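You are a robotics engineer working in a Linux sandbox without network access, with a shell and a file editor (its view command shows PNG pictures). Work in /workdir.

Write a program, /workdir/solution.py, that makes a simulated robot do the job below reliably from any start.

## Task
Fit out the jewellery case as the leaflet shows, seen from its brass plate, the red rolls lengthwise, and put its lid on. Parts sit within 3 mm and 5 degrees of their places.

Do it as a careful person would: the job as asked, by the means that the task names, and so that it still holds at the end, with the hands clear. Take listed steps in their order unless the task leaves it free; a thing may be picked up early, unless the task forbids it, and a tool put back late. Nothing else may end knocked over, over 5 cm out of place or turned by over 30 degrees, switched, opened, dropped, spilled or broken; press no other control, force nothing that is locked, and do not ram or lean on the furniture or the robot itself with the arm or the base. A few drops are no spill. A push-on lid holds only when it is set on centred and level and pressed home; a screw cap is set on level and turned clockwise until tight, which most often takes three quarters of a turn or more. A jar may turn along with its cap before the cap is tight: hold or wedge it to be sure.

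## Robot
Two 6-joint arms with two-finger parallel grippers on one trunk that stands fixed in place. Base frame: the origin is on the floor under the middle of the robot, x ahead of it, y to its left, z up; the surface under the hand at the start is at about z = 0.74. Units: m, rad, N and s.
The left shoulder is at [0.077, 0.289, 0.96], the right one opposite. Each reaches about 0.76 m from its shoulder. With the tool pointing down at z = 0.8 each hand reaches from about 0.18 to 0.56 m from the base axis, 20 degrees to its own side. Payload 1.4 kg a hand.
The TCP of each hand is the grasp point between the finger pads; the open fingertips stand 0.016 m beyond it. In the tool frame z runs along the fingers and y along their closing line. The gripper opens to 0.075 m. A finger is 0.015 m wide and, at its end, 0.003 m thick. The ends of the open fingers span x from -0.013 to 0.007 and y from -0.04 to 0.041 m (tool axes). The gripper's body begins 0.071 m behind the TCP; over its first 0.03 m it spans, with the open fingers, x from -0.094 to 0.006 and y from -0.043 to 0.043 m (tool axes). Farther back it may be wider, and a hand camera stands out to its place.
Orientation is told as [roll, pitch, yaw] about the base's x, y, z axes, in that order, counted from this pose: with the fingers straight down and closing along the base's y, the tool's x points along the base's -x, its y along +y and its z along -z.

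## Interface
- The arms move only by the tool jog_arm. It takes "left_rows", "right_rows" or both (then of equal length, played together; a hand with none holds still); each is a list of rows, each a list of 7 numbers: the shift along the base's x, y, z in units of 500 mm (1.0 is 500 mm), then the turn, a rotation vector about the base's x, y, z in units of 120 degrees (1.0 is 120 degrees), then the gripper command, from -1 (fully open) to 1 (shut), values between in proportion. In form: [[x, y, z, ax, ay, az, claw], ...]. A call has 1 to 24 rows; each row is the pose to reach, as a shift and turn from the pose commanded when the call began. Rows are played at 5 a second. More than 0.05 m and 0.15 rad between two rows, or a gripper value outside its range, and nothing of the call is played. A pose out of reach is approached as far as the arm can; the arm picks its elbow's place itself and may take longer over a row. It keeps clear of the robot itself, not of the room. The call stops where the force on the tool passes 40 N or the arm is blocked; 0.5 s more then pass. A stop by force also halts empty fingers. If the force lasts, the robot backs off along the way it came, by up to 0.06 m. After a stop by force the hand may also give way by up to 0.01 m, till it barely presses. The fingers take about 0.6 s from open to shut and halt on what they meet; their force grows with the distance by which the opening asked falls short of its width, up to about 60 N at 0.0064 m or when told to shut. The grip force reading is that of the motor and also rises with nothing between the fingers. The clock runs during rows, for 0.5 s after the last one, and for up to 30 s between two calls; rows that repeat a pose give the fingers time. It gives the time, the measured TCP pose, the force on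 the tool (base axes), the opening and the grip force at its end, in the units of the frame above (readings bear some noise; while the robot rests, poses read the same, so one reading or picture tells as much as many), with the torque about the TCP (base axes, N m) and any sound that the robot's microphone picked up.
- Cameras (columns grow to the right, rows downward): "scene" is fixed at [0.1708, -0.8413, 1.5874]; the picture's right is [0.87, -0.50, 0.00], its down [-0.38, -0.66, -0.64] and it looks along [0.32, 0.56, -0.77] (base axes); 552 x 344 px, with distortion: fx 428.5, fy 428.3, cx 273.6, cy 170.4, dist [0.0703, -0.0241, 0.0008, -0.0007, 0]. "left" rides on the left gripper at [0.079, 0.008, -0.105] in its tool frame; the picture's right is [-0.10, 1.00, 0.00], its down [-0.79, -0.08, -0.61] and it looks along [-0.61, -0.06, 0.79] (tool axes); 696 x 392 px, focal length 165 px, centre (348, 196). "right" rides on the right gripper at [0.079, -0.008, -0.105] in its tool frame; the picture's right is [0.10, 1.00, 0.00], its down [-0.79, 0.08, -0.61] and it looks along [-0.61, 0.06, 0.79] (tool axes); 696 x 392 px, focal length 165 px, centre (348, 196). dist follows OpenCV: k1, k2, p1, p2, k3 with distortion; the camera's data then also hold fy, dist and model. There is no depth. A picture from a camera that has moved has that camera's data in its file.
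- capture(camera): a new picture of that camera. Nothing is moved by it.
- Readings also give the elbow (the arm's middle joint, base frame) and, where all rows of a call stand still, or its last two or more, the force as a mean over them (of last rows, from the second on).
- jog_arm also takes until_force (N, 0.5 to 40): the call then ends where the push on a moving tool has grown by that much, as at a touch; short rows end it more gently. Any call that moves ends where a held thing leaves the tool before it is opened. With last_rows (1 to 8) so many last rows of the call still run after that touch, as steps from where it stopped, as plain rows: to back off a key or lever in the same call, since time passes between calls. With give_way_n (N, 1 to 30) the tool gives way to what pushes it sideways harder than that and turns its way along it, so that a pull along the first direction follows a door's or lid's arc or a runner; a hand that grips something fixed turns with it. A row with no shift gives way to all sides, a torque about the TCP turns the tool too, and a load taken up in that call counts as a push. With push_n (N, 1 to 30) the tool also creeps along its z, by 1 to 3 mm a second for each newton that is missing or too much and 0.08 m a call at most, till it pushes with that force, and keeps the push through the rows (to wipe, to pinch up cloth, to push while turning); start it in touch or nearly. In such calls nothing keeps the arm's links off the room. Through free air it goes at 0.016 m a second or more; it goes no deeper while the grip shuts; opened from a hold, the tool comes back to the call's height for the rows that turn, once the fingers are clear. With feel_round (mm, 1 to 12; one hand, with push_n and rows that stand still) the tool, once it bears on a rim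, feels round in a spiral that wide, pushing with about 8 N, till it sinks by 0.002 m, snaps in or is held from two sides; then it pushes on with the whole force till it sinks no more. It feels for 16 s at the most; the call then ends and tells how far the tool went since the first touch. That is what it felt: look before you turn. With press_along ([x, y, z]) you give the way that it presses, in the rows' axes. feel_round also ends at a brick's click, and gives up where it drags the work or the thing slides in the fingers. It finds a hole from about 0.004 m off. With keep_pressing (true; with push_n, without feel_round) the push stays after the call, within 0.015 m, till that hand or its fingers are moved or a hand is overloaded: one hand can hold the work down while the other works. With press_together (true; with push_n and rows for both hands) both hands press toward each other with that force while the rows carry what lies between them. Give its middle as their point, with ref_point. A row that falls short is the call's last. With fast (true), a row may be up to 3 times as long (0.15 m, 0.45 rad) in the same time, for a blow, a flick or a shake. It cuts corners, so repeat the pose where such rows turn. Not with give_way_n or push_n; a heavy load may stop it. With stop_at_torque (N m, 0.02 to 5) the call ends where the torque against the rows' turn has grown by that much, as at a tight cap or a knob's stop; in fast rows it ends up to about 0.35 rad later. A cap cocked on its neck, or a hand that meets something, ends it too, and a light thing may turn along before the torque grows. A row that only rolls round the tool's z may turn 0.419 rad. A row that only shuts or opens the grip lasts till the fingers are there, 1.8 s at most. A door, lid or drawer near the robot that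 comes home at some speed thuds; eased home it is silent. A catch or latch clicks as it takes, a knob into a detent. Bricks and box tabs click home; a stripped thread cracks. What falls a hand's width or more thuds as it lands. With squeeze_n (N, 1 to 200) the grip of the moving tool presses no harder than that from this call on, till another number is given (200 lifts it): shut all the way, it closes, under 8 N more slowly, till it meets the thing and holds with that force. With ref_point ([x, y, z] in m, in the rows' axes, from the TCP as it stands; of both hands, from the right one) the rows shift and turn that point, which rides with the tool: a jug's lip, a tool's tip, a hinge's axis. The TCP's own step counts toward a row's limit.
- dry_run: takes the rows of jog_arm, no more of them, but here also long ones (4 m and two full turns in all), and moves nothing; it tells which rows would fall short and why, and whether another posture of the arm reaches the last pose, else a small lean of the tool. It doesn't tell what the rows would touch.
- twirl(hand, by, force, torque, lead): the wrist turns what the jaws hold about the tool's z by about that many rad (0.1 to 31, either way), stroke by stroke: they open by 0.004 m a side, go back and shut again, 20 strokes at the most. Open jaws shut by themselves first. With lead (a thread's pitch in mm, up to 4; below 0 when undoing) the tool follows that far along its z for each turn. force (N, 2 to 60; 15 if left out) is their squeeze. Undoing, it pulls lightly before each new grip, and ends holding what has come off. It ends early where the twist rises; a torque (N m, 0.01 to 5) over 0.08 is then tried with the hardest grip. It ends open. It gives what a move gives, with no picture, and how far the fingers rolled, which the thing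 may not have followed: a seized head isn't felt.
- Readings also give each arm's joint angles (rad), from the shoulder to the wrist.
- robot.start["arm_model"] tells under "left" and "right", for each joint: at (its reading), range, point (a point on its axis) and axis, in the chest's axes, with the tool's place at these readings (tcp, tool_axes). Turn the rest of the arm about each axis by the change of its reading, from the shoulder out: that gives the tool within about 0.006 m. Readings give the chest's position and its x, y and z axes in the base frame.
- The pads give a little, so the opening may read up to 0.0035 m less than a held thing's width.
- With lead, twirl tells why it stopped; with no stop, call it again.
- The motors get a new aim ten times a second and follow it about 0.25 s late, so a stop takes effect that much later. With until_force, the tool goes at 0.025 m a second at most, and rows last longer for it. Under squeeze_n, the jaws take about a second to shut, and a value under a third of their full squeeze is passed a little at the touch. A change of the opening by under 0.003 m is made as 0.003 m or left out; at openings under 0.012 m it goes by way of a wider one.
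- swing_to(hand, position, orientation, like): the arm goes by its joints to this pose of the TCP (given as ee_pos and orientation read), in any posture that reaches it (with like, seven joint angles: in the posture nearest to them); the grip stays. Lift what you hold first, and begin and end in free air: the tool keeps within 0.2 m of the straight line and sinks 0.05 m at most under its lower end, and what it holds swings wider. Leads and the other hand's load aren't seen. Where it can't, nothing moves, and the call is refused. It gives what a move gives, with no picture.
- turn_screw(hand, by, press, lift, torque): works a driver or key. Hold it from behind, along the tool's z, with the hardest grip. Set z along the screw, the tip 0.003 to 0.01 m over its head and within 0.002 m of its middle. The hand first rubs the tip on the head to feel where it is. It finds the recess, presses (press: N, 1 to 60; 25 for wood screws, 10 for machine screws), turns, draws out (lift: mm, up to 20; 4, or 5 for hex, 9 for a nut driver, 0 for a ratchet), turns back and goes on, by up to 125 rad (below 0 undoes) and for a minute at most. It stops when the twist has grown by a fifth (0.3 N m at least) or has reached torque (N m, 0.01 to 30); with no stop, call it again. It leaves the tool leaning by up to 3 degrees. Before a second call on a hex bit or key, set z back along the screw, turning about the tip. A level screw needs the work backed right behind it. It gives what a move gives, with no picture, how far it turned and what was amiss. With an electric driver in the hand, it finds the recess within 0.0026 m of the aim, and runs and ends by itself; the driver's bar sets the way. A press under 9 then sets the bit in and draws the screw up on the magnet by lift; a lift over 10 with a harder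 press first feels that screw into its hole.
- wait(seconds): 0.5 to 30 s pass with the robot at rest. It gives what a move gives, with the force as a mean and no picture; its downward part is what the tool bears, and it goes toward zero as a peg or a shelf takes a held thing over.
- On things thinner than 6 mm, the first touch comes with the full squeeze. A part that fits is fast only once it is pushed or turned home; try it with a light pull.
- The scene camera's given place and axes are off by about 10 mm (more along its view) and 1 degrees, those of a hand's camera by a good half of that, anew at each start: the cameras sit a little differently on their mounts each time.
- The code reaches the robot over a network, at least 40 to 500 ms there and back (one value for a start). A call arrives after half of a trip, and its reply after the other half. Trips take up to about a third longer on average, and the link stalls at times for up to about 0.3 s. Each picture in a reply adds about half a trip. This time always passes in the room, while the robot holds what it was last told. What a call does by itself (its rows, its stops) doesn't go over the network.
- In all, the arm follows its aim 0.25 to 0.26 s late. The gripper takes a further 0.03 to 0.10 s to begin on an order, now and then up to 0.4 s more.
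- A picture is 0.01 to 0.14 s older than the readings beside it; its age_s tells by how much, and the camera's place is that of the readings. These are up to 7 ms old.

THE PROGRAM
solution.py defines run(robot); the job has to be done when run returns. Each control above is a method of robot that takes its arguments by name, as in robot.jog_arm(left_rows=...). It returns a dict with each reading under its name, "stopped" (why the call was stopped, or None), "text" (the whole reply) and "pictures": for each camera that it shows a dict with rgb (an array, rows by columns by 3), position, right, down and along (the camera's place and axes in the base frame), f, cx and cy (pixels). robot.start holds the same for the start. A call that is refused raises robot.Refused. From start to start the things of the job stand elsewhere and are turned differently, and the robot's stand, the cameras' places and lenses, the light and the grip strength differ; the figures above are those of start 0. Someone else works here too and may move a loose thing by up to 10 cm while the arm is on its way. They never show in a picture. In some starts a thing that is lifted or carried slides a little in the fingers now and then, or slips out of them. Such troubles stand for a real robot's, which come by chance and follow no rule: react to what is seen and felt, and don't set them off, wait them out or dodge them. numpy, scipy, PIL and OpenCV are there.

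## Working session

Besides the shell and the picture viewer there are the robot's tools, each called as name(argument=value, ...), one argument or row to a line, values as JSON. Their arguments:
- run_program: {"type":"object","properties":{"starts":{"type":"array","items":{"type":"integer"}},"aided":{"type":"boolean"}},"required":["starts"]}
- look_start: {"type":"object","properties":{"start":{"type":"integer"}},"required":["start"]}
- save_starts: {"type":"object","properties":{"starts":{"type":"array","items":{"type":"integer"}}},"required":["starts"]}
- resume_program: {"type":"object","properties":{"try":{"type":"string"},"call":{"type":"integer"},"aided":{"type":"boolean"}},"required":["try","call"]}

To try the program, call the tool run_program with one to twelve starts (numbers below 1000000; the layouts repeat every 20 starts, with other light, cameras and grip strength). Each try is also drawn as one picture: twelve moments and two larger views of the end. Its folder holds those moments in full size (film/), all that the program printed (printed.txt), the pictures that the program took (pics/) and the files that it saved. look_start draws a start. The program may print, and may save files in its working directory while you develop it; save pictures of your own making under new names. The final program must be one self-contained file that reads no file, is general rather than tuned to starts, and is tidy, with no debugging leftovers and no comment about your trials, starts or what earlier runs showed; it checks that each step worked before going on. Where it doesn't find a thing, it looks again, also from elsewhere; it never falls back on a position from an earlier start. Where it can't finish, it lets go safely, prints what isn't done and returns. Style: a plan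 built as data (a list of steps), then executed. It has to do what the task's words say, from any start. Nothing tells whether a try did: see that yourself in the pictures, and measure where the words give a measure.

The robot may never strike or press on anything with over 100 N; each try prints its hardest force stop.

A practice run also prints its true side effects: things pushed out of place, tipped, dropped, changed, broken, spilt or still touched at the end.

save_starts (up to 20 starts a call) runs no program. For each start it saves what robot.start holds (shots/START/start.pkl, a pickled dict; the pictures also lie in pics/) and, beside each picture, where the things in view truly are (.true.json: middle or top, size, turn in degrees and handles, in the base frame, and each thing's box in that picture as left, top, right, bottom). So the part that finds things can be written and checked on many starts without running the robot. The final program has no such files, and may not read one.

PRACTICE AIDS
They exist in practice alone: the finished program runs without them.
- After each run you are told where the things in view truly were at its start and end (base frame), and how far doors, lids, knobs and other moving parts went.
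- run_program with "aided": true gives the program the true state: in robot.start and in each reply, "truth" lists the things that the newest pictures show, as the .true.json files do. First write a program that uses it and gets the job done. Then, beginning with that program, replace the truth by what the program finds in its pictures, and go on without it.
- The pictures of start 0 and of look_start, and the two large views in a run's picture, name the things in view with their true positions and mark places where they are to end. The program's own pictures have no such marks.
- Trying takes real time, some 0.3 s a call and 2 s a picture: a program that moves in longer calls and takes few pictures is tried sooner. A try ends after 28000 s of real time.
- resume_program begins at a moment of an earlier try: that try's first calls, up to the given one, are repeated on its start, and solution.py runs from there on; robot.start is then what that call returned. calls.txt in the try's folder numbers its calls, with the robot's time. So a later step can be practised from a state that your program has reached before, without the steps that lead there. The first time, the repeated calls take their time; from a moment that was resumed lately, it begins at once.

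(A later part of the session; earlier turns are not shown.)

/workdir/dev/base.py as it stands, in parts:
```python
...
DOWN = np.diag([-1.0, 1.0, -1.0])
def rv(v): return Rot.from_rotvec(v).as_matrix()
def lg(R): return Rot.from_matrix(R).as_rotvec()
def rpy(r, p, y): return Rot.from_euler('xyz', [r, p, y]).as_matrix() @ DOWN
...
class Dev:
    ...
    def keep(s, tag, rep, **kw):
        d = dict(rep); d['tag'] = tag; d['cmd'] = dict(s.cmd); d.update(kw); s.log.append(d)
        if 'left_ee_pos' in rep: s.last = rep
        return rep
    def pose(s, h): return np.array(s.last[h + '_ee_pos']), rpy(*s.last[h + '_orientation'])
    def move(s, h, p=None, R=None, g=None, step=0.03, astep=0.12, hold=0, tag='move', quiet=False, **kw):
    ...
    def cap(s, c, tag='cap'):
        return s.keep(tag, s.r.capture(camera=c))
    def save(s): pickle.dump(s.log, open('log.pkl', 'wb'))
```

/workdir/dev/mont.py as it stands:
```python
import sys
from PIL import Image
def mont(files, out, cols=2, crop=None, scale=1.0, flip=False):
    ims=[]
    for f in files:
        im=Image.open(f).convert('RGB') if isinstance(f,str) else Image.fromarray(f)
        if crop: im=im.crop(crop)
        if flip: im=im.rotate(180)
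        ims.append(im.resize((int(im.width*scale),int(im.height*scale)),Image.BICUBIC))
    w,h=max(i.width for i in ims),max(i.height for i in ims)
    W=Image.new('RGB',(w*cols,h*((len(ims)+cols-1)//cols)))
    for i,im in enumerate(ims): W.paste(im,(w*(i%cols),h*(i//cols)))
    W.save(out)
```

View /workdir/v/a.png

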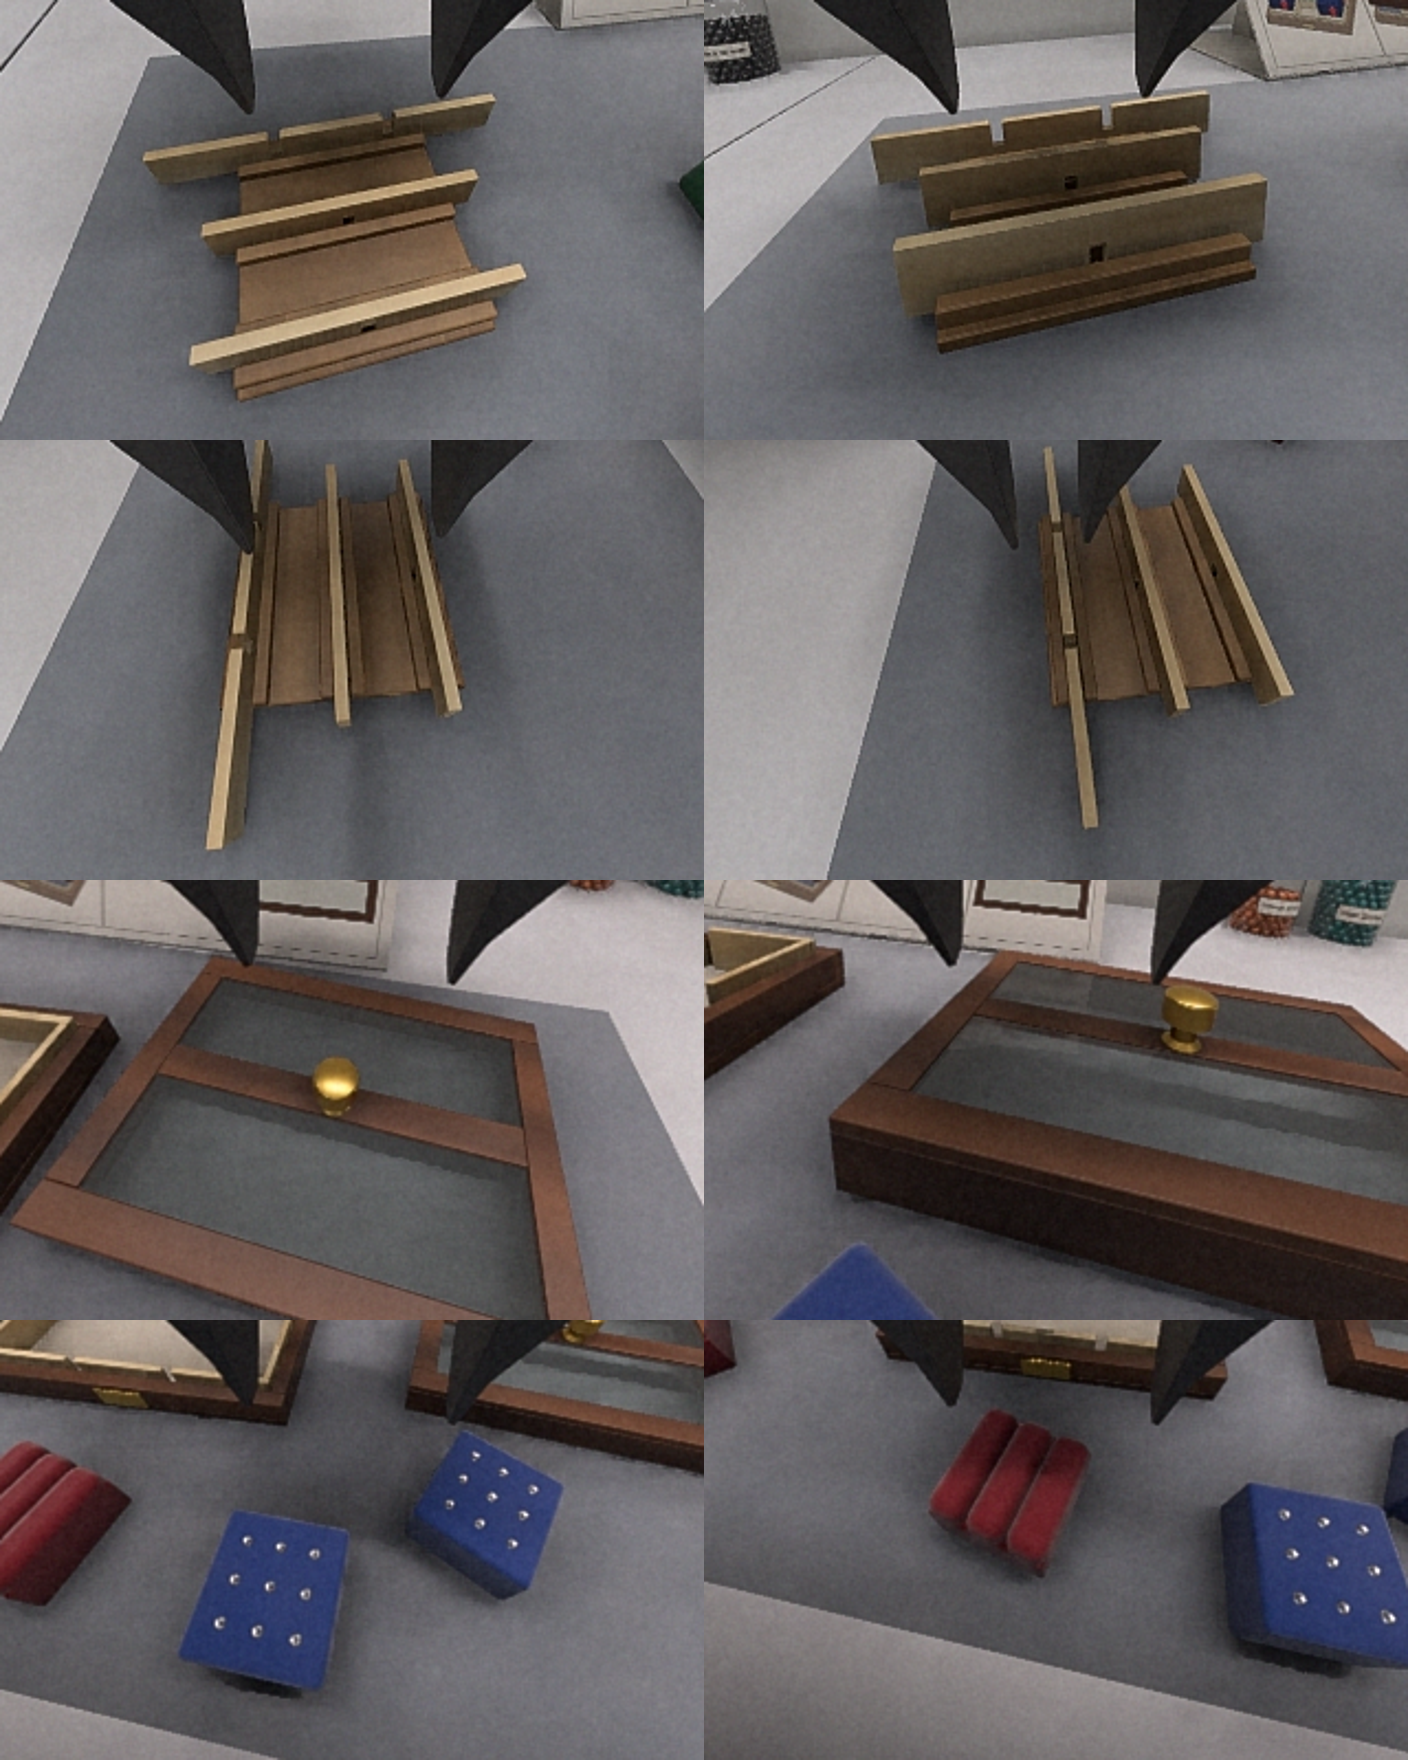

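```bash
cd /workdir; cat > dev/kin0.py <<'EOF'
import sys; sys.path.insert(0,'/workdir/dev')
from base import *
np.set_printoptions(suppress=True,linewidth=200,precision=4)
IDX=[0,1,3,4,5,6]
class Kin:
    def __init__(s,m,chest=(0,0,0.96)):
        s.at=np.array(m['at'])[IDX]; s.pt=np.array(m['point'])[IDX]+chest; s.ax=np.array(m['axis'])[IDX]
        s.ax/=np.linalg.norm(s.ax,axis=1)[:,None]
        s.tcp=np.array(m['tcp'])+chest; s.R=Rot.from_matrix(np.array(m['tool_axes']).T).as_matrix(); s.rng=np.array(m['range'])[IDX]
    def fk(s,q,jac=False):
        R=np.eye(3);t=np.zeros(3);A=[];P=[]
        for a,p,d in zip(s.ax,s.pt,q-s.at):
            A.append(R@a);P.append(R@p+t)
            r=rv(a*d); t=t+R@(p-r@p); R=R@r
        p=R@s.tcp+t
        if jac:
            A=np.array(A);P=np.array(P)
            return p,R@s.R,np.vstack([np.cross(A,p-P).T,A.T]),A,P
        return p,R@s.R
    def ik(s,p,R,q):
        q=q.copy()
        for i in range(30):
            a,B,J,_,_=s.fk(q,True); e=np.r_[p-a,lg(R@B.T)]
            if abs(e).max()<1e-7: break
            q+=np.linalg.solve(J.T@J+1e-6*np.eye(6),J.T@e)
        return q
EOF
python3 -c "
import sys; sys.path.insert(0,'dev')
from kin0 import *
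L=pickle.load(open('runs/003_start9/log.pkl','rb'))
K={h:Kin(L[0]['arm_model'][h]) for h in ('left','right')}
for h in K:
  qp=None
  for d in L:
    if 'left_ee_pos' not in d: continue
    q=np.array(d[h+'_joint angles'])[IDX]; p,R=K[h].fk(q)
    qc=K[h].ik(*d['cmd'][h],q)
    if qp is not None and abs(qc-qp).max()<1e-5: continue
    print(h[0],((p-d[h+'_ee_pos'])*1e3).round(1),np.degrees(lg(R@rpy(*d[h+'_orientation']).T)).round(2),'q-qc',((q-qc)*1e3).round(0),'dq',None if qp is None else (qc-qp).round(2)); qp=qc
for s in (0,1,2,3):
  d=pickle.load(open(f'shots/{s}/start.pkl','rb'))
  for h in ('left','right'):
    k=Kin(d['arm_model'][h]); p,R,J,A,P=k.fk(np.array([0,0,np.pi/2,np.pi/2,np.pi/2,0]),True)
    print(s,h,p,lg(R@DOWN),P.ravel() if s<2 else '')
    c=d['pictures'][h];Rt=rpy(*d[h+'_orientation']); print('   cam',Rt.T@(c['position']-d[h+'_ee_pos']),Rt.T@c['right'],Rt.T@c['down'],Rt.T@c['along'])
"
```

```text
l [ 0.1  0.1 -0. ] [ 0.06 -0.06 -0.06] q-qc [ 0. -1.  1. -1.  1. -1.] dq None
l [ 0.1 -0.2  0.1] [-0.02 -0.05 -0.06] q-qc [ -3. -16.  16. -17.  -2. -13.] dq [ 0.65  0.66 -0.73  0.06 -0.01  0.64]
l [-0.1 -0.1 -0.1] [ 0.    0.07 -0.01] q-qc [ -0. -19.  -2.  29. -16.  -3.] dq [-0.01  0.1   0.18 -0.37  0.02 -0.01]
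l [-0.2  0.  -0.3] [0.09 0.07 0.  ] q-qc [ -8.  26.  -7.  67. -22.  -5.] dq [ 0.07 -0.45  0.92 -1.05  0.16  0.01]
l [-0.   0.   0.5] [-0.01 -0.11  0.02] q-qc [  6. -19.  15. -58.  21.   4.] dq [-0.07  0.38 -0.95  1.25 -0.18 -0.  ]
l [ 0.1 -0.1  0.2] [ 0.04 -0.06 -0.09] q-qc [ -4.  28. -11.  19.   9.  32.] dq [ 0.14 -0.04  0.24 -0.2   0.   -1.34]
l [0.2 0.5 0.2] [0.04 0.01 0.06] q-qc [ -1. -35.  38. -45.   9.  10.] dq [-0.05  0.14 -0.25  0.11  0.   -0.05]
r [-0.2  0.1  0.3] [-0.04  0.04 -0.  ] q-qc [ 1.  0. -2.  2.  0.  1.] dq None
r [ 0.1 -0.   0.1] [ 0.01 -0.04 -0.  ] q-qc [ -3. -15.  19.  -1.  -9.   6.] dq [-0.1   0.43 -0.39 -0.04  0.01 -0.09]
r [ 0.1  0.4 -0.1] [ 0.08 -0.08 -0.05] q-qc [  1. -26.  29.  20. -13.  10.] dq [-0.04  0.23 -0.03 -0.3   0.03 -0.04]
r [-0.4  0.2 -0.5] [-0.03  0.05 -0.  ] q-qc [  5. -17.  27.  -1.  10.  12.] dq [-0.01  0.16 -0.07  0.01 -0.03 -0.01]
r [-0.5  0.1 -0.7] [-0.02  0.12 -0.03] q-qc [ -4.  43.  -9.  30.   7. -10.] dq [ 0.02 -0.06  0.22 -0.16 -0.    0.02]
r [ 0.3  0.  -0. ] [ 0.08 -0.08 -0.  ] q-qc [ -4.  21.  16. -24.   7.  -8.] dq [-0.   -0.09 -0.11  0.2   0.   -0.  ]
r [ 0.2 -0.5 -0.5] [-0.02  0.08 -0.04] q-qc [-11.  24. -15.  39. -21. -12.] dq [ 0.12 -0.45  0.94 -1.04  0.24  0.05]
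r [ 0.2 -0.2 -0.4] [ 0.01 -0.01 -0.07] q-qc [-2. 26.  4. -8. -6. 13.] dq [-0.13 -0.17 -0.19  0.05  0.   -0.17]
r [ 0.2  0.2 -0.2] [ 0.09 -0.06  0.  ] q-qc [  3. -23.  15. -23.  19.  15.] dq [-0.29  0.47 -0.69  0.2  -0.23 -0.19]
r [-0.3  0.5 -0.1] [0.04 0.02 0.05] q-qc [  3. -27.  13.  -7. -22. -15.] dq [ 0.2   0.06 -0.1   0.05  0.16  0.13]
r [0.  0.  0.8] [ 0.03 -0.15 -0.03] q-qc [  1. -20.  -2.  -9. -21. -14.] dq [ 0.19  0.17 -0.3   0.16  0.14  0.12]
r [ 0.1 -0.7 -0.2] [-0.04  0.09 -0.1 ] q-qc [ -5.  37. -27.  46.  -2. -11.] dq [ 0.02 -0.06  0.41 -0.24 -0.01  0.05]
r [-0.   0.3 -0.6] [-0.    0.01 -0.05] q-qc [  7.  32. -11.  23.  23.  22.] dq [-0.2  -0.13  0.23 -0.14 -0.14 -0.15]
r [0.5 0.  0.3] [ 0.03 -0.08  0.09] q-qc [  1.  26. -10.  17.  22.  18.] dq [-0.22 -0.05  0.08 -0.05 -0.15 -0.15]
r [-0.4 -0.1 -0.4] [-0.02  0.05  0.02] q-qc [ -3. -21.  13. -30.   6.  14.] dq [-0.19  0.19 -0.38  0.8  -0.05 -0.18]
r [0.4 0.1 0.1] [-0.02 -0.07  0.09] q-qc [  3.  30. -12.  64.  17.   7.] dq [-0.06 -0.42  0.93 -1.   -0.12 -0.01]
r [ 0.4 -0.4 -0.2] [-0.05 -0.05 -0.  ] q-qc [ -7. -20.  21. -40. -11. -19.] dq [ 0.23  0.02 -0.22  0.88  0.15  0.18]
r [-0.5 -0.3  0.1] [-0.12  0.11 -0.  ] q-qc [ -2. -15.  19.   9.  -7. -28.] dq [ 0.39  0.06  0.   -0.06 -0.    0.39]
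r [ 0.1  0.  -0.1] [ 0.05 -0.02  0.05] q-qc [  5.  17.  15. -24.  -4.  27.] dq [-0.57 -0.38 -0.11  0.49  0.   -0.57]
0 left [0.281  0.3    1.0437] [-0.0001  0.0001 -0.0001] [0.06   0.3    0.9191 0.0799 0.3    0.96   0.0799 0.2999 1.224  0.325  0.3    1.2841 0.3645 0.3    1.2101 0.325  0.3    1.1748]
   cam [ 0.0796  0.0086 -0.1047] [-0.0981  0.9952  0.0017] [-0.7871 -0.0765 -0.6121] [-0.609  -0.0615  0.7909]
0 right [ 0.281  -0.3     1.0436] [0.     0.0002 0.    ] [ 0.06   -0.3     0.9191  0.08   -0.3     0.96    0.08   -0.3     1.224   0.325  -0.3     1.2839  0.3645 -0.3     1.21    0.3251 -0.3     1.1746]
   cam [ 0.0789 -0.008  -0.1054] [0.0959 0.9954 0.0021] [-0.7869  0.0772 -0.6122] [-0.6096  0.057   0.7907]
1 left [0.281  0.3    1.0437] [ 0.0001 -0.0001 -0.0002] [0.06   0.3    0.9191 0.08   0.3    0.96   0.08   0.3    1.224  0.325  0.3    1.284  0.3645 0.3    1.21   0.325  0.3    1.1747]
   cam [ 0.0788  0.0082 -0.1046] [-0.0985  0.9952 -0.0002] [-0.7869 -0.078  -0.6121] [-0.6092 -0.0602  0.7908]
1 right [ 0.281  -0.3     1.0437] [-0.0001 -0.0002  0.0001] [ 0.06   -0.3     0.9191  0.08   -0.2999  0.96    0.08   -0.2999  1.224   0.325  -0.2999  1.284   0.3645 -0.3     1.21    0.325  -0.3     1.1747]
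   cam [ 0.0794 -0.0083 -0.1054] [ 0.0987  0.9951 -0.    ] [-0.7866  0.078  -0.6126] [-0.6096  0.0605  0.7905]
2 left [0.281  0.3001 1.0437] [-0.0001  0.      0.    ] 
   cam [ 0.0785  0.0082 -0.1048] [-0.0972  0.9953  0.0002] [-0.787  -0.0767 -0.6124] [-0.6094 -0.0597  0.7906]
2 right [ 0.281  -0.3     1.0437] [-0.0001 -0.0002  0.    ] 
   cam [ 0.0794 -0.0081 -0.1053] [0.0988 0.9951 0.0001] [-0.7873  0.0782 -0.6116] [-0.6088  0.0605  0.7912]
3 left [0.281  0.3    1.0437] [ 0.      0.     -0.0001] 
   cam [ 0.079   0.0068 -0.1046] [-0.0971  0.9952 -0.0014] [-0.7861 -0.0775 -0.6133] [-0.6106 -0.0585  0.7898]
3 right [ 0.281  -0.3     1.0437] [ 0.      0.     -0.0001] 
   cam [ 0.0793 -0.0074 -0.1057] [ 0.0966  0.9953 -0.0009] [-0.7866  0.0758 -0.613 ] [-0.61    0.0598  0.7902]
```

```bash
cd /workdir; (cat dev/base.py; sed -n '3,$p' dev/kin0.py) > dev/base2.py; cat >> dev/base2.py <<'EOF'

def jrows(D,K,h,qs,tag='j',**kw):
    p0,R0=D.cmd[h]; rows=[]
    for q in qs:
        p,R=K.fk(q); rows.append([*map(float,(p-p0)/0.5),*map(float,lg(R@R0.T)/math.radians(120)),D.g[h]])
    rep=D.r.jog_arm(**{h+'_rows':rows},**kw); D.cmd[h]=(p,R); D.keep(tag,rep,qc=np.array(qs[-1]))
    return rep
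def qread(D,K,h): return K.ik(*D.pose(h),np.array(D.last[h+'_joint angles'])[IDX])
EOF
cat dev/base2.py > solution.py; cat >> solution.py <<'EOF'

def run(robot):
    D = Dev(robot); h='right'; K=Kin(robot.start['arm_model'][h])
    c=[t for t in robot.start['truth'] if 'walnut' in t['name']][0]['centre']
    try:
        D.move(h,(c[0]+0.01,c[1],0.85),rpy(0,-0.2,0))
        q0=K.ik(*D.cmd[h],qread(D,K,h))
        for i in range(4):
            print('settle',D.last['t'],((qread(D,K,h)-q0)*1e3).round(1)); D.keep('wait',robot.wait(seconds=0.5))
        s=np.array([1,1,-1,1,1,1.0])
        seq=list(range(0,61,6))+list(range(54,-61,-6))+list(range(-54,31,6))
        for i,v in enumerate(seq):
            jrows(D,K,h,[q0+s*v*1e-3]*2,'stair')
            print('stair',v,((qread(D,K,h)-q0)*s*1e3).round(1),D.last[h+'_wrist_force'])
            if i%2==0: D.cap(h,'staircap')
        for i,v in enumerate(np.arange(31,46,1.0)):
            jrows(D,K,h,[q0+s*v*1e-3]*2,'fine')
            print('fine',v,((qread(D,K,h)-q0)*s*1e3).round(1))
        rng=np.random.default_rng(0)
        for per,n in ((1,12),(2,12),(1,22)):
          for k in range(4):
            q=q0+rng.normal(0,0.02,6); jrows(D,K,h,[q]*2)
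            A=np.array([0.012,0.04,-0.04,0.035,0.035,0.035])
            qs=[q+A*(1-i/n)*(-1)**i for i in range(n) for _ in range(per)][:22]+[q]*2
            jrows(D,K,h,qs,'dither',fast=True)
            print('dither',per,n,((qread(D,K,h)-q)*1e3).round(1),((D.pose(h)[0]-D.cmd[h][0])*1e3).round(1),D.last[h+'_wrist_force'],D.last['t'])
    finally:
        D.save()
EOF
```

```text
(no output)
```

run_program(
  starts=[9,3],
  aided=true,
)

```text
start 9: the program ran to its end; ended at 138 s after 113 calls; force stops 0; side effects: none; picture: runs/004_start9/film.png
truly, at the start (base frame, m): walnut jewellery case middle [0.444, -0.157, 0.755], turned -87.0 degrees; long divider middle [0.501, 0.201, 0.757], turned -85.0 degrees; short divider middle [0.421, 0.194, 0.757], turned -85.0 degrees; short divider middle [0.461, 0.197, 0.757], turned -85.0 degrees; red ring pad middle [0.348, 0.06, 0.757], turned 134.0 degrees; red ring pad middle [0.303, -0.161, 0.757], turned -13.0 degrees; green brooch cushion middle [0.435, 0.001, 0.757], turned -95.0 degrees; blue stud pad middle [0.293, -0.283, 0.757], turned -90.0 degrees; blue stud pad middle [0.343, -0.368, 0.757], turned -115.0 degrees; glazed case lid middle [0.492, -0.382, 0.764], turned -95.0 degrees; divider rack middle [0.461, 0.197, 0.746], turned -85.0 degrees; green reel middle [0.32, 0.75, 0.75], turned -80.0 degrees; yellow carton middle [0.43, 0.73, 0.751], turned -95.0 degrees; leaflet middle [0.689, -0.188, 0.873], turned -88.0 degrees
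truly, at the end (base frame, m): walnut jewellery case middle [0.444, -0.157, 0.755], turned -87.0 degrees; long divider middle [0.501, 0.201, 0.757], turned -85.0 degrees; short divider middle [0.421, 0.194, 0.757], turned -85.0 degrees; short divider middle [0.461, 0.197, 0.757], turned -85.0 degrees; red ring pad middle [0.348, 0.06, 0.757], turned 134.0 degrees; red ring pad middle [0.303, -0.161, 0.757], turned -13.0 degrees; green brooch cushion middle [0.435, 0.001, 0.757], turned -95.0 degrees; blue stud pad middle [0.293, -0.283, 0.757], turned -90.0 degrees; blue stud pad middle [0.343, -0.368, 0.757], turned -115.0 degrees; glazed case lid middle [0.492, -0.382, 0.764], turned -95.0 degrees; leaflet middle [0.689, -0.188, 0.873], turned -88.0 degrees; divider rack middle [0.461, 0.197, 0.746], turned -85.0 degrees; green reel middle [0.32, 0.75, 0.75], turned -80.0 degrees; yellow carton middle [0.43, 0.73, 0.751], turned -95.0 degrees
.3, 0.1, -1.5]
stair -42 [-49.6 -30.1 -45.4 -46.9 -45.7 -45.3] [2.4, 0.0, -1.4]
stair -36 [-42.9 -28.4 -43.4 -44.  -44.  -43.6] [-1.2, -0.6, -0.9]
stair -30 [-35.8 -27.  -40.7 -37.2 -39.4 -43.2] [-2.6, -1.8, 0.2]
stair -24 [-30.2 -27.5 -38.7 -30.9 -36.2 -37.5] [-2.6, -2.5, -0.8]
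stair -18 [-25.5 -27.8 -37.4 -28.2 -32.2 -31.9] [-3.0, -1.5, -0.8]
stair -12 [-18.3 -27.3 -26.1 -19.6 -22.3 -24.1] [-4.2, -0.8, -0.2]
stair -6 [-13.5 -26.6 -21.4 -14.2 -17.3 -18.4] [-3.8, -2.1, -0.5]
stair 0 [ -6.1 -18.5 -10.2  -3.6 -10.  -11.7] [-4.3, -2.1, -0.2]
stair 6 [  0.5 -19.1 -10.9  -3.2  -8.7  -5.2] [-2.6, -1.0, -0.3]
stair 12 [  7.  -17.8 -11.9  -0.6  -0.5   1.5] [-3.6, -1.0, -0.6]
stair 18 [11.9 -8.2 -8.   4.2  7.9  9. ] [-4.2, -1.7, -0.8]
stair 24 [20.3  5.2 11.9 18.8 15.8 15.8] [-4.9, -2.3, -0.8]
stair 30 [22.9  4.6 10.5 18.4 16.6 20.4] [-3.0, -0.9, 1.3]
fine 31.0 [25.3  4.9 11.3 19.2 17.1 22.8]
fine 32.0 [30.7 12.9 16.7 26.2 22.7 26.8]
fine 33.0 [30.7 12.9 16.7 26.4 23.  28.8]
fine 34.0 [30.9 13.  17.  26.6 23.  29. ]
fine 35.0 [31.2 13.7 18.  27.  23.1 29.3]
fine 36.0 [31.7 14.1 18.3 26.9 23.2 29.7]
fine 37.0 [31.7 14.1 18.3 26.9 23.2 29.7]
fine 38.0 [31.8 14.2 19.8 28.2 23.2 29.9]
fine 39.0 [31.9 14.7 20.6 28.6 23.2 30. ]
fine 40.0 [32.1 14.9 20.8 28.7 23.3 30.2]
fine 41.0 [35.4 25.8 30.7 37.2 28.6 33.1]
fine 42.0 [35.5 26.  31.  37.6 28.9 35.2]
fine 43.0 [36.9 29.1 34.5 38.1 29.1 36.6]
fine 44.0 [37.1 29.2 34.7 38.2 29.2 36.8]
fine 45.0 [39.2 29.8 35.8 38.8 29.5 38.9]
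dither 1 12 [ 3.4 20.7  3.9 -3.5  3.   4.5] [-3.   0.1 -9.1] [-1.3, -0.6, -2.0] 73.9
dither 1 12 [-0.9  3.2  7.3 -3.3 -1.1  2.4] [-1.7 -0.8 -3. ] [-0.5, -0.6, -0.2] 78.3
dither 1 12 [-3.  17.1  3.9  0.1 -0.2  0.4] [-2.6 -2.1 -8. ] [-0.3, 0.4, -1.7] 82.7
dither 1 12 [ 1.5 -0.3 -0.4  4.1  1.6  2.5] [-0.9  0.2  0.2] [-1.2, -0.5, -0.1] 87.1
dither 2 12 [ 4.3  6.4  1.2 -1.  -0.5  2.1] [-1.5  1.6 -2.9] [-1.5, -0.1, -0.3] 93.5
dither 2 12 [ 1.6  3.4  2.5  1.8  0.3 -1.1] [-1.7  0.  -2. ] [-0.2, 1.0, 0.0] 100.1
dither 2 12 [ 1.   6.   1.  -0.7  0.1  3.2] [-0.9  0.3 -2.6] [-0.2, -0.5, -0.3] 106.5
dither 2 12 [ 1.2  5.3  5.6 -3.9  1.4  3.8] [-1.5 -0.1 -3.4] [-0.6, -0.8, -0.3] 112.9
dither 1 22 [ 0.2  1.  -1.9 -1.1  2.4  0.3] [0.9 0.  0.1] [-0.5, 0.5, 0.4] 119.2
dither 1 22 [ 1.5 16.5  0.5 -5.1  4.9  3.6] [-0.8 -0.3 -6.6] [4.3, 2.6, -0.4] 125.6
dither 1 22 [-0.5 17.2  1.7  2.  -3.  -0.6] [-2.9 -0.7 -7.1] [0.0, 0.2, -0.7] 132.0
dither 1 22 [ 0.7 -3.   1.5  0.  -1.2 -1. ] [-0.3  0.4  0.8] [-0.7, -0.8, -0.3] 138.4

start 3: the program ran to its end; ended at 168 s after 113 calls; force stops 0; side effects: none; picture: runs/004_start3/film.png
truly, at the start (base frame, m): walnut jewellery case middle [0.431, -0.143, 0.755], turned -96.0 degrees; long divider middle [0.612, 0.123, 0.757], turned -101.0 degrees; short divider middle [0.533, 0.137, 0.757], turned -101.0 degrees; short divider middle [0.573, 0.13, 0.757], turned -101.0 degrees; red ring pad middle [0.39, 0.177, 0.757], turned 120.0 degrees; red ring pad middle [0.257, -0.204, 0.757], turned -128.0 degrees; green brooch cushion middle [0.269, 0.09, 0.757], turned 100.0 degrees; blue stud pad middle [0.337, -0.379, 0.757], turned -45.0 degrees; blue stud pad middle [0.557, -0.154, 0.757], turned 93.0 degrees;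 glazed case lid middle [0.518, -0.405, 0.764], turned 82.0 degrees; leaflet middle [0.726, -0.221, 0.873], turned -89.0 degrees; green reel middle [0.32, 0.75, 0.75], turned -80.0 degrees; yellow carton middle [0.43, 0.73, 0.751], turned -95.0 degrees; divider rack middle [0.573, 0.13, 0.746], turned -101.0 degrees
truly, at the end (base frame, m): walnut jewellery case middle [0.431, -0.143, 0.755], turned -96.0 degrees; long divider middle [0.612, 0.123, 0.757], turned -101.0 degrees; short divider middle [0.533, 0.137, 0.757], turned -101.0 degrees; short divider middle [0.573, 0.13, 0.757], turned -101.0 degrees; red ring pad middle [0.39, 0.177, 0.757], turned 120.0 degrees; red ring pad middle [0.257, -0.204, 0.757], turned -128.0 degrees; green brooch cushion middle [0.269, 0.09, 0.757], turned 100.0 degrees; blue stud pad middle [0.337, -0.379, 0.757], turned -45.0 degrees; blue stud pad middle [0.557, -0.154, 0.757], turned 93.0 degrees; glazed case lid middle [0.518, -0.405, 0.764], turned 82.0 degrees; leaflet middle [0.726, -0.221, 0.873], turned -89.0 degrees; divider rack middle [0.573, 0.13, 0.746], turned -101.0 degrees; green reel middle [0.32, 0.75, 0.75], turned -80.0 degrees; yellow carton middle [0.43, 0.73, 0.751], turned -95.0 degrees
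 -50.2] [3.7, 0.3, 0.1]
stair -42 [-46.3 -24.9 -39.5 -41.2 -42.9 -47. ] [2.4, 0.5, -0.3]
stair -36 [-42.1 -24.3 -38.8 -35.6 -42.8 -47.4] [-1.4, -0.2, -1.6]
stair -30 [-38.4 -24.8 -39.4 -33.8 -42.1 -40.6] [-0.7, -0.5, -0.9]
stair -24 [-32.3 -25.4 -38.7 -31.8 -39.7 -33.7] [-2.2, -2.2, -1.1]
stair -18 [-25.1 -25.7 -39.1 -32.8 -35.5 -25.7] [-3.1, -1.1, 0.4]
stair -12 [-17.6 -23.7 -34.2 -28.4 -24.8 -18.5] [-2.8, -1.6, -0.7]
stair -6 [-11.6 -22.8 -17.2 -12.9 -17.5 -10.7] [-3.4, -1.6, -0.5]
stair 0 [ -4.7 -15.   -9.2  -2.9 -11.6 -10.2] [-4.0, -2.1, 0.6]
stair 6 [ -1.5 -14.9  -7.8  -1.5 -11.3  -8.9] [-3.0, -1.8, -1.1]
stair 12 [ 4.9 -6.4 -1.6  5.9 -5.2 -2. ] [-4.6, -2.7, 0.0]
stair 18 [15.2 -6.4 -2.7  5.8  8.   6.3] [-4.5, -2.1, -0.9]
stair 24 [16.2 -4.4 -1.5  9.   9.6 11.4] [-3.9, -2.3, 0.1]
stair 30 [21.4 10.1 18.1 25.4 15.8 17.4] [-3.6, -3.0, 0.1]
fine 31.0 [23.6 13.1 19.3 26.  16.4 19.7]
fine 32.0 [23.7 13.6 20.1 26.3 16.4 19.8]
fine 33.0 [23.9 13.8 20.4 26.5 16.4 20.1]
fine 34.0 [24.  14.3 21.2 26.8 16.4 20.2]
fine 35.0 [26.1 14.5 20.3 25.9 16.8 22.3]
fine 36.0 [26.2 15.  21.2 26.2 16.8 22.4]
fine 37.0 [33.7 19.9 27.2 31.4 28.4 29.1]
fine 38.0 [33.9 20.  27.8 32.1 28.7 31.3]
fine 39.0 [34.  20.5 28.6 32.4 28.7 31.4]
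fine 40.0 [35.5 22.8 27.7 30.7 27.1 32. ]
fine 41.0 [35.7 23.  27.7 30.5 27.2 32.2]
fine 42.0 [35.9 23.5 28.6 30.9 27.2 32.4]
fine 43.0 [36.4 28.2 35.  35.5 28.6 35.1]
fine 44.0 [35.7 28.9 36.6 40.  26.9 34.7]
fine 45.0 [36.2 29.3 37.1 40.3 27.  35.1]
dither 1 12 [ 3.6 17.5  2.1 -0.6  5.1  7.8] [-2.6 -0.1 -7.3] [-0.4, 0.2, -1.5] 98.1
dither 1 12 [ 1.1  3.  -1.8 -0.6  3.4  3.7] [ 0.4  0.2 -0.8] [0.3, -0.4, -0.3] 103.0
dither 1 12 [ 2.9 19.8 -0.7  1.9  1.9  6. ] [-2.5  0.4 -7.8] [0.5, 0.5, -0.3] 107.8
dither 1 12 [ 2.4  4.2 -0.9  0.8  0.1  2.7] [-0.8  0.8 -1.4] [-0.3, 0.3, 0.2] 112.7
dither 2 12 [-0.2  8.3  2.1 -0.1 -0.5  4.6] [-1.4 -0.4 -3.8] [-0.9, -0.5, -1.1] 119.6
dither 2 12 [ 2.7  4.6 -6.   1.6  1.9  3.5] [ 0.7  1.3 -0.4] [1.0, 1.0, -0.2] 126.4
dither 2 12 [ 0.1  9.4 -0.4  1.9  1.1  3.9] [-1.3 -0.5 -3.5] [0.2, 0.8, 0.3] 133.3
dither 2 12 [ 0.6  8.5 -7.9  2.7 -0.7  3. ] [ 0.7  0.8 -1.4] [-0.5, -0.9, 0.1] 140.2
dither 1 22 [-1.  -1.4 -2.1  0.9  3.   3.1] [ 1.  -0.4  1.1] [-2.1, -0.8, -0.4] 147.1
dither 1 22 [ 2.4 16.7 -2.6  5.1  2.2  4.2] [-2.4 -0.1 -5.8] [0.3, 0.9, -0.6] 154.0
dither 1 22 [ 1.5 19.4  0.2 -0.6 -0.8  0.5] [-2.2 -0.1 -7.5] [1.0, -0.4, -1.1] 160.9
dither 1 22 [-2.3  9.9 -4.4  0.9 -0.3  2.4] [ 0.4 -0.7 -2.9] [-0.1, 0.8, -0.3] 168.0
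```

```bash
cd /workdir; ls runs; cat runs/004*/printed.txt | head -66; echo; head -66 runs/005*/printed.txt | cut -d']' -f1
```

```text
002_start16
003_start9
004_start3
004_start9
move right t 1.8 cmd [ 0.441 -0.143  0.85 ] err mm [-3.5  1.6  3.8] deg [0.45 0.86 0.49] F [-0.9, 0.1, 0.5] w 0.075 0.0
settle 1.8 [  1.6  -4.5  -8.4  23.7 -13.9  -4.5]
settle 3.1 [  0.8  -5.8  -7.    8.2 -14.6  -6.4]
settle 4.4 [  1.   -5.5  -7.    8.  -14.5  -6.2]
settle 5.7 [  1.8  -5.2  -7.6   9.  -12.5  -5.3]
stair 0 [  2.1  -5.3   7.    8.6 -12.5  -5. ] [0.4, -0.6, 0.3]
stair 6 [ 3.2 -3.9  8.1  9.5 -9.1 -2. ] [-3.1, -1.6, -0.2]
stair 12 [ 7.5 -4.5  8.1 10.1 -3.6  3.2] [-0.6, -1.2, 0.1]
stair 18 [12.8  4.7  9.2 12.1  3.1  9.2] [-3.2, -2.4, 0.3]
stair 24 [16.9  3.9  8.6 11.3  5.5 13.1] [-3.9, -1.9, -0.1]
stair 30 [25.2  7.3 13.1 16.4 17.5 21.6] [-4.2, -2.4, 0.7]
stair 36 [29.2 14.8 23.  28.9 23.2 28.4] [-3.7, -2.0, -0.6]
stair 42 [35.5 25.3 32.3 37.1 27.1 30.4] [-3.9, -2.8, -0.2]
stair 48 [42.3 26.8 34.8 39.5 34.7 39.3] [-4.2, -1.8, -0.9]
stair 54 [50.3 29.5 38.  41.6 42.2 47.3] [-2.7, -2.4, 0.3]
stair 60 [54.5 39.1 46.6 53.6 48.4 53.6] [-4.7, -3.1, 0.5]
stair 54 [52.5 38.9 46.7 52.9 46.4 52.5] [-0.7, -0.7, 0.6]
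stair 48 [49.6 38.  45.5 52.7 46.4 52.5] [-0.2, 0.6, 0.3]
stair 42 [48.6 37.6 45.  52.4 46.3 51.6] [-0.7, 0.4, 0.1]
stair 36 [42.5 38.  45.6 51.7 44.3 50.4] [-0.2, 0.5, 0.7]
stair 30 [36.1 38.2 46.4 45.2 39.7 38.5] [0.6, 0.5, -0.9]
stair 24 [28.3 37.4 45.2 39.5 35.3 37.2] [2.8, 2.0, 0.0]
stair 18 [25.4 38.2 32.5 33.3 29.9 31.9] [2.9, 1.5, 0.8]
stair 12 [17.1 36.9 31.1 29.5 22.  21.4] [4.5, 3.0, -0.1]
stair 6 [12.  34.  17.5 15.5 19.8 14.2] [4.1, 3.5, 0.4]
stair 0 [ 8.2 34.4 18.2 14.6 17.4 10.3] [4.5, 1.5, -0.8]
stair -6 [-2.7 24.7 10.9  4.   4.   2.6] [4.6, 1.9, -0.7]
stair -12 [-7.2 23.9  9.   2.2  2.3 -1.9] [3.5, 3.0, -0.5]
stair -18 [-13.5  11.5   1.2  -3.2  -9.1  -8.8] [4.9, 2.3, -0.1]
stair -24 [-19.5   8.1  -3.3  -7.6 -12.6 -16.9] [4.3, 3.0, -0.3]
stair -30 [-24.7   4.4  -7.4  -9.6 -16.9 -20.1] [5.9, 2.8, -0.3]
stair -36 [-34.2  -4.9 -16.3 -18.4 -28.1 -29. ] [4.5, 3.1, -0.3]
stair -42 [-34.7 -13.1 -26.5 -31.9 -27.5 -31.3] [4.7, 2.3, -1.0]
stair -48 [-42.5 -14.9 -25.4 -31.7 -32.9 -41. ] [4.6, 1.9, -0.5]
stair -54 [-48.6 -20.5 -32.7 -37.7 -39.5 -44.3] [4.2, 2.6, -1.0]
stair -60 [-52.2 -24.3 -35.2 -38.2 -45.5 -49.8] [4.9, 2.4, -0.6]
stair -54 [-52.3 -26.2 -40.9 -42.  -45.5 -49.9] [4.6, 1.9, -0.6]
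stair -48 [-50.6 -26.2 -40.4 -41.5 -45.5 -50.2] [3.7, 0.3, 0.1]
stair -42 [-46.3 -24.9 -39.5 -41.2 -42.9 -47. ] [2.4, 0.5, -0.3]
stair -36 [-42.1 -24.3 -38.8 -35.6 -42.8 -47.4] [-1.4, -0.2, -1.6]
stair -30 [-38.4 -24.8 -39.4 -33.8 -42.1 -40.6] [-0.7, -0.5, -0.9]
stair -24 [-32.3 -25.4 -38.7 -31.8 -39.7 -33.7] [-2.2, -2.2, -1.1]
stair -18 [-25.1 -25.7 -39.1 -32.8 -35.5 -25.7] [-3.1, -1.1, 0.4]
stair -12 [-17.6 -23.7 -34.2 -28.4 -24.8 -18.5] [-2.8, -1.6, -0.7]
stair -6 [-11.6 -22.8 -17.2 -12.9 -17.5 -10.7] [-3.4, -1.6, -0.5]
stair 0 [ -4.7 -15.   -9.2  -2.9 -11.6 -10.2] [-4.0, -2.1, 0.6]
stair 6 [ -1.5 -14.9  -7.8  -1.5 -11.3  -8.9] [-3.0, -1.8, -1.1]
stair 12 [ 4.9 -6.4 -1.6  5.9 -5.2 -2. ] [-4.6, -2.7, 0.0]
stair 18 [15.2 -6.4 -2.7  5.8  8.   6.3] [-4.5, -2.1, -0.9]
stair 24 [16.2 -4.4 -1.5  9.   9.6 11.4] [-3.9, -2.3, 0.1]
stair 30 [21.4 10.1 18.1 25.4 15.8 17.4] [-3.6, -3.0, 0.1]
fine 31.0 [23.6 13.1 19.3 26.  16.4 19.7]
fine 32.0 [23.7 13.6 20.1 26.3 16.4 19.8]
fine 33.0 [23.9 13.8 20.4 26.5 16.4 20.1]
fine 34.0 [24.  14.3 21.2 26.8 16.4 20.2]
fine 35.0 [26.1 14.5 20.3 25.9 16.8 22.3]
fine 36.0 [26.2 15.  21.2 26.2 16.8 22.4]
fine 37.0 [33.7 19.9 27.2 31.4 28.4 29.1]
fine 38.0 [33.9 20.  27.8 32.1 28.7 31.3]
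fine 39.0 [34.  20.5 28.6 32.4 28.7 31.4]
fine 40.0 [35.5 22.8 27.7 30.7 27.1 32. ]
fine 41.0 [35.7 23.  27.7 30.5 27.2 32.2]
fine 42.0 [35.9 23.5 28.6 30.9 27.2 32.4]
fine 43.0 [36.4 28.2 35.  35.5 28.6 35.1]
fine 44.0 [35.7 28.9 36.6 40.  26.9 34.7]
fine 45.0 [36.2 29.3 37.1 40.3 27.  35.1]
head: cannot open 'runs/005*/printed.txt' for reading: No such file or directory
```

```bash
cd /workdir; ls -la --time-style=full-iso runs/004_start3 | head; python3 -c "
import sys; sys.path.insert(0,'dev')
from mont import *
mont([f'shots/{s}/pics/000_right.png' for s in range(20)],'v/a.png',3,(60,20,620,260),1.0,True)
from PIL import Image
Image.open('runs/003_start9/pics/009_right.png').crop((210,70,370,250)).rotate(180).resize((160*6,180*6),Image.NEAREST).save('v/b.png')
"
```

```text
total 22288
drwxr-xr-x 4 agent agent     4096 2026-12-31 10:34:20.104272131 +0000 .
drwxr-xr-x 6 agent agent     4096 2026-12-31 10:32:47.568268749 +0000 ..
-rw-r--r-- 1 agent agent     2041 1970-01-01 00:00:00.000000000 +0000 calls.txt
drwxr-xr-x 2 agent agent     4096 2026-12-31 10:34:20.092272131 +0000 film
-rw-r--r-- 1 agent agent  1306760 1970-01-01 00:00:00.000000000 +0000 film.png
-rw-r--r-- 1 agent agent 21471264 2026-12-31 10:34:14.188271915 +0000 log.pkl
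drwxr-xr-x 2 agent agent     4096 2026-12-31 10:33:30.610991220 +0000 pics
-rw-r--r-- 1 agent agent     4791 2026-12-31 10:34:14.152271914 +0000 printed.txt
-rw-r--r-- 1 agent agent     5028 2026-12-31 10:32:47.574081545 +0000 solution.py
```

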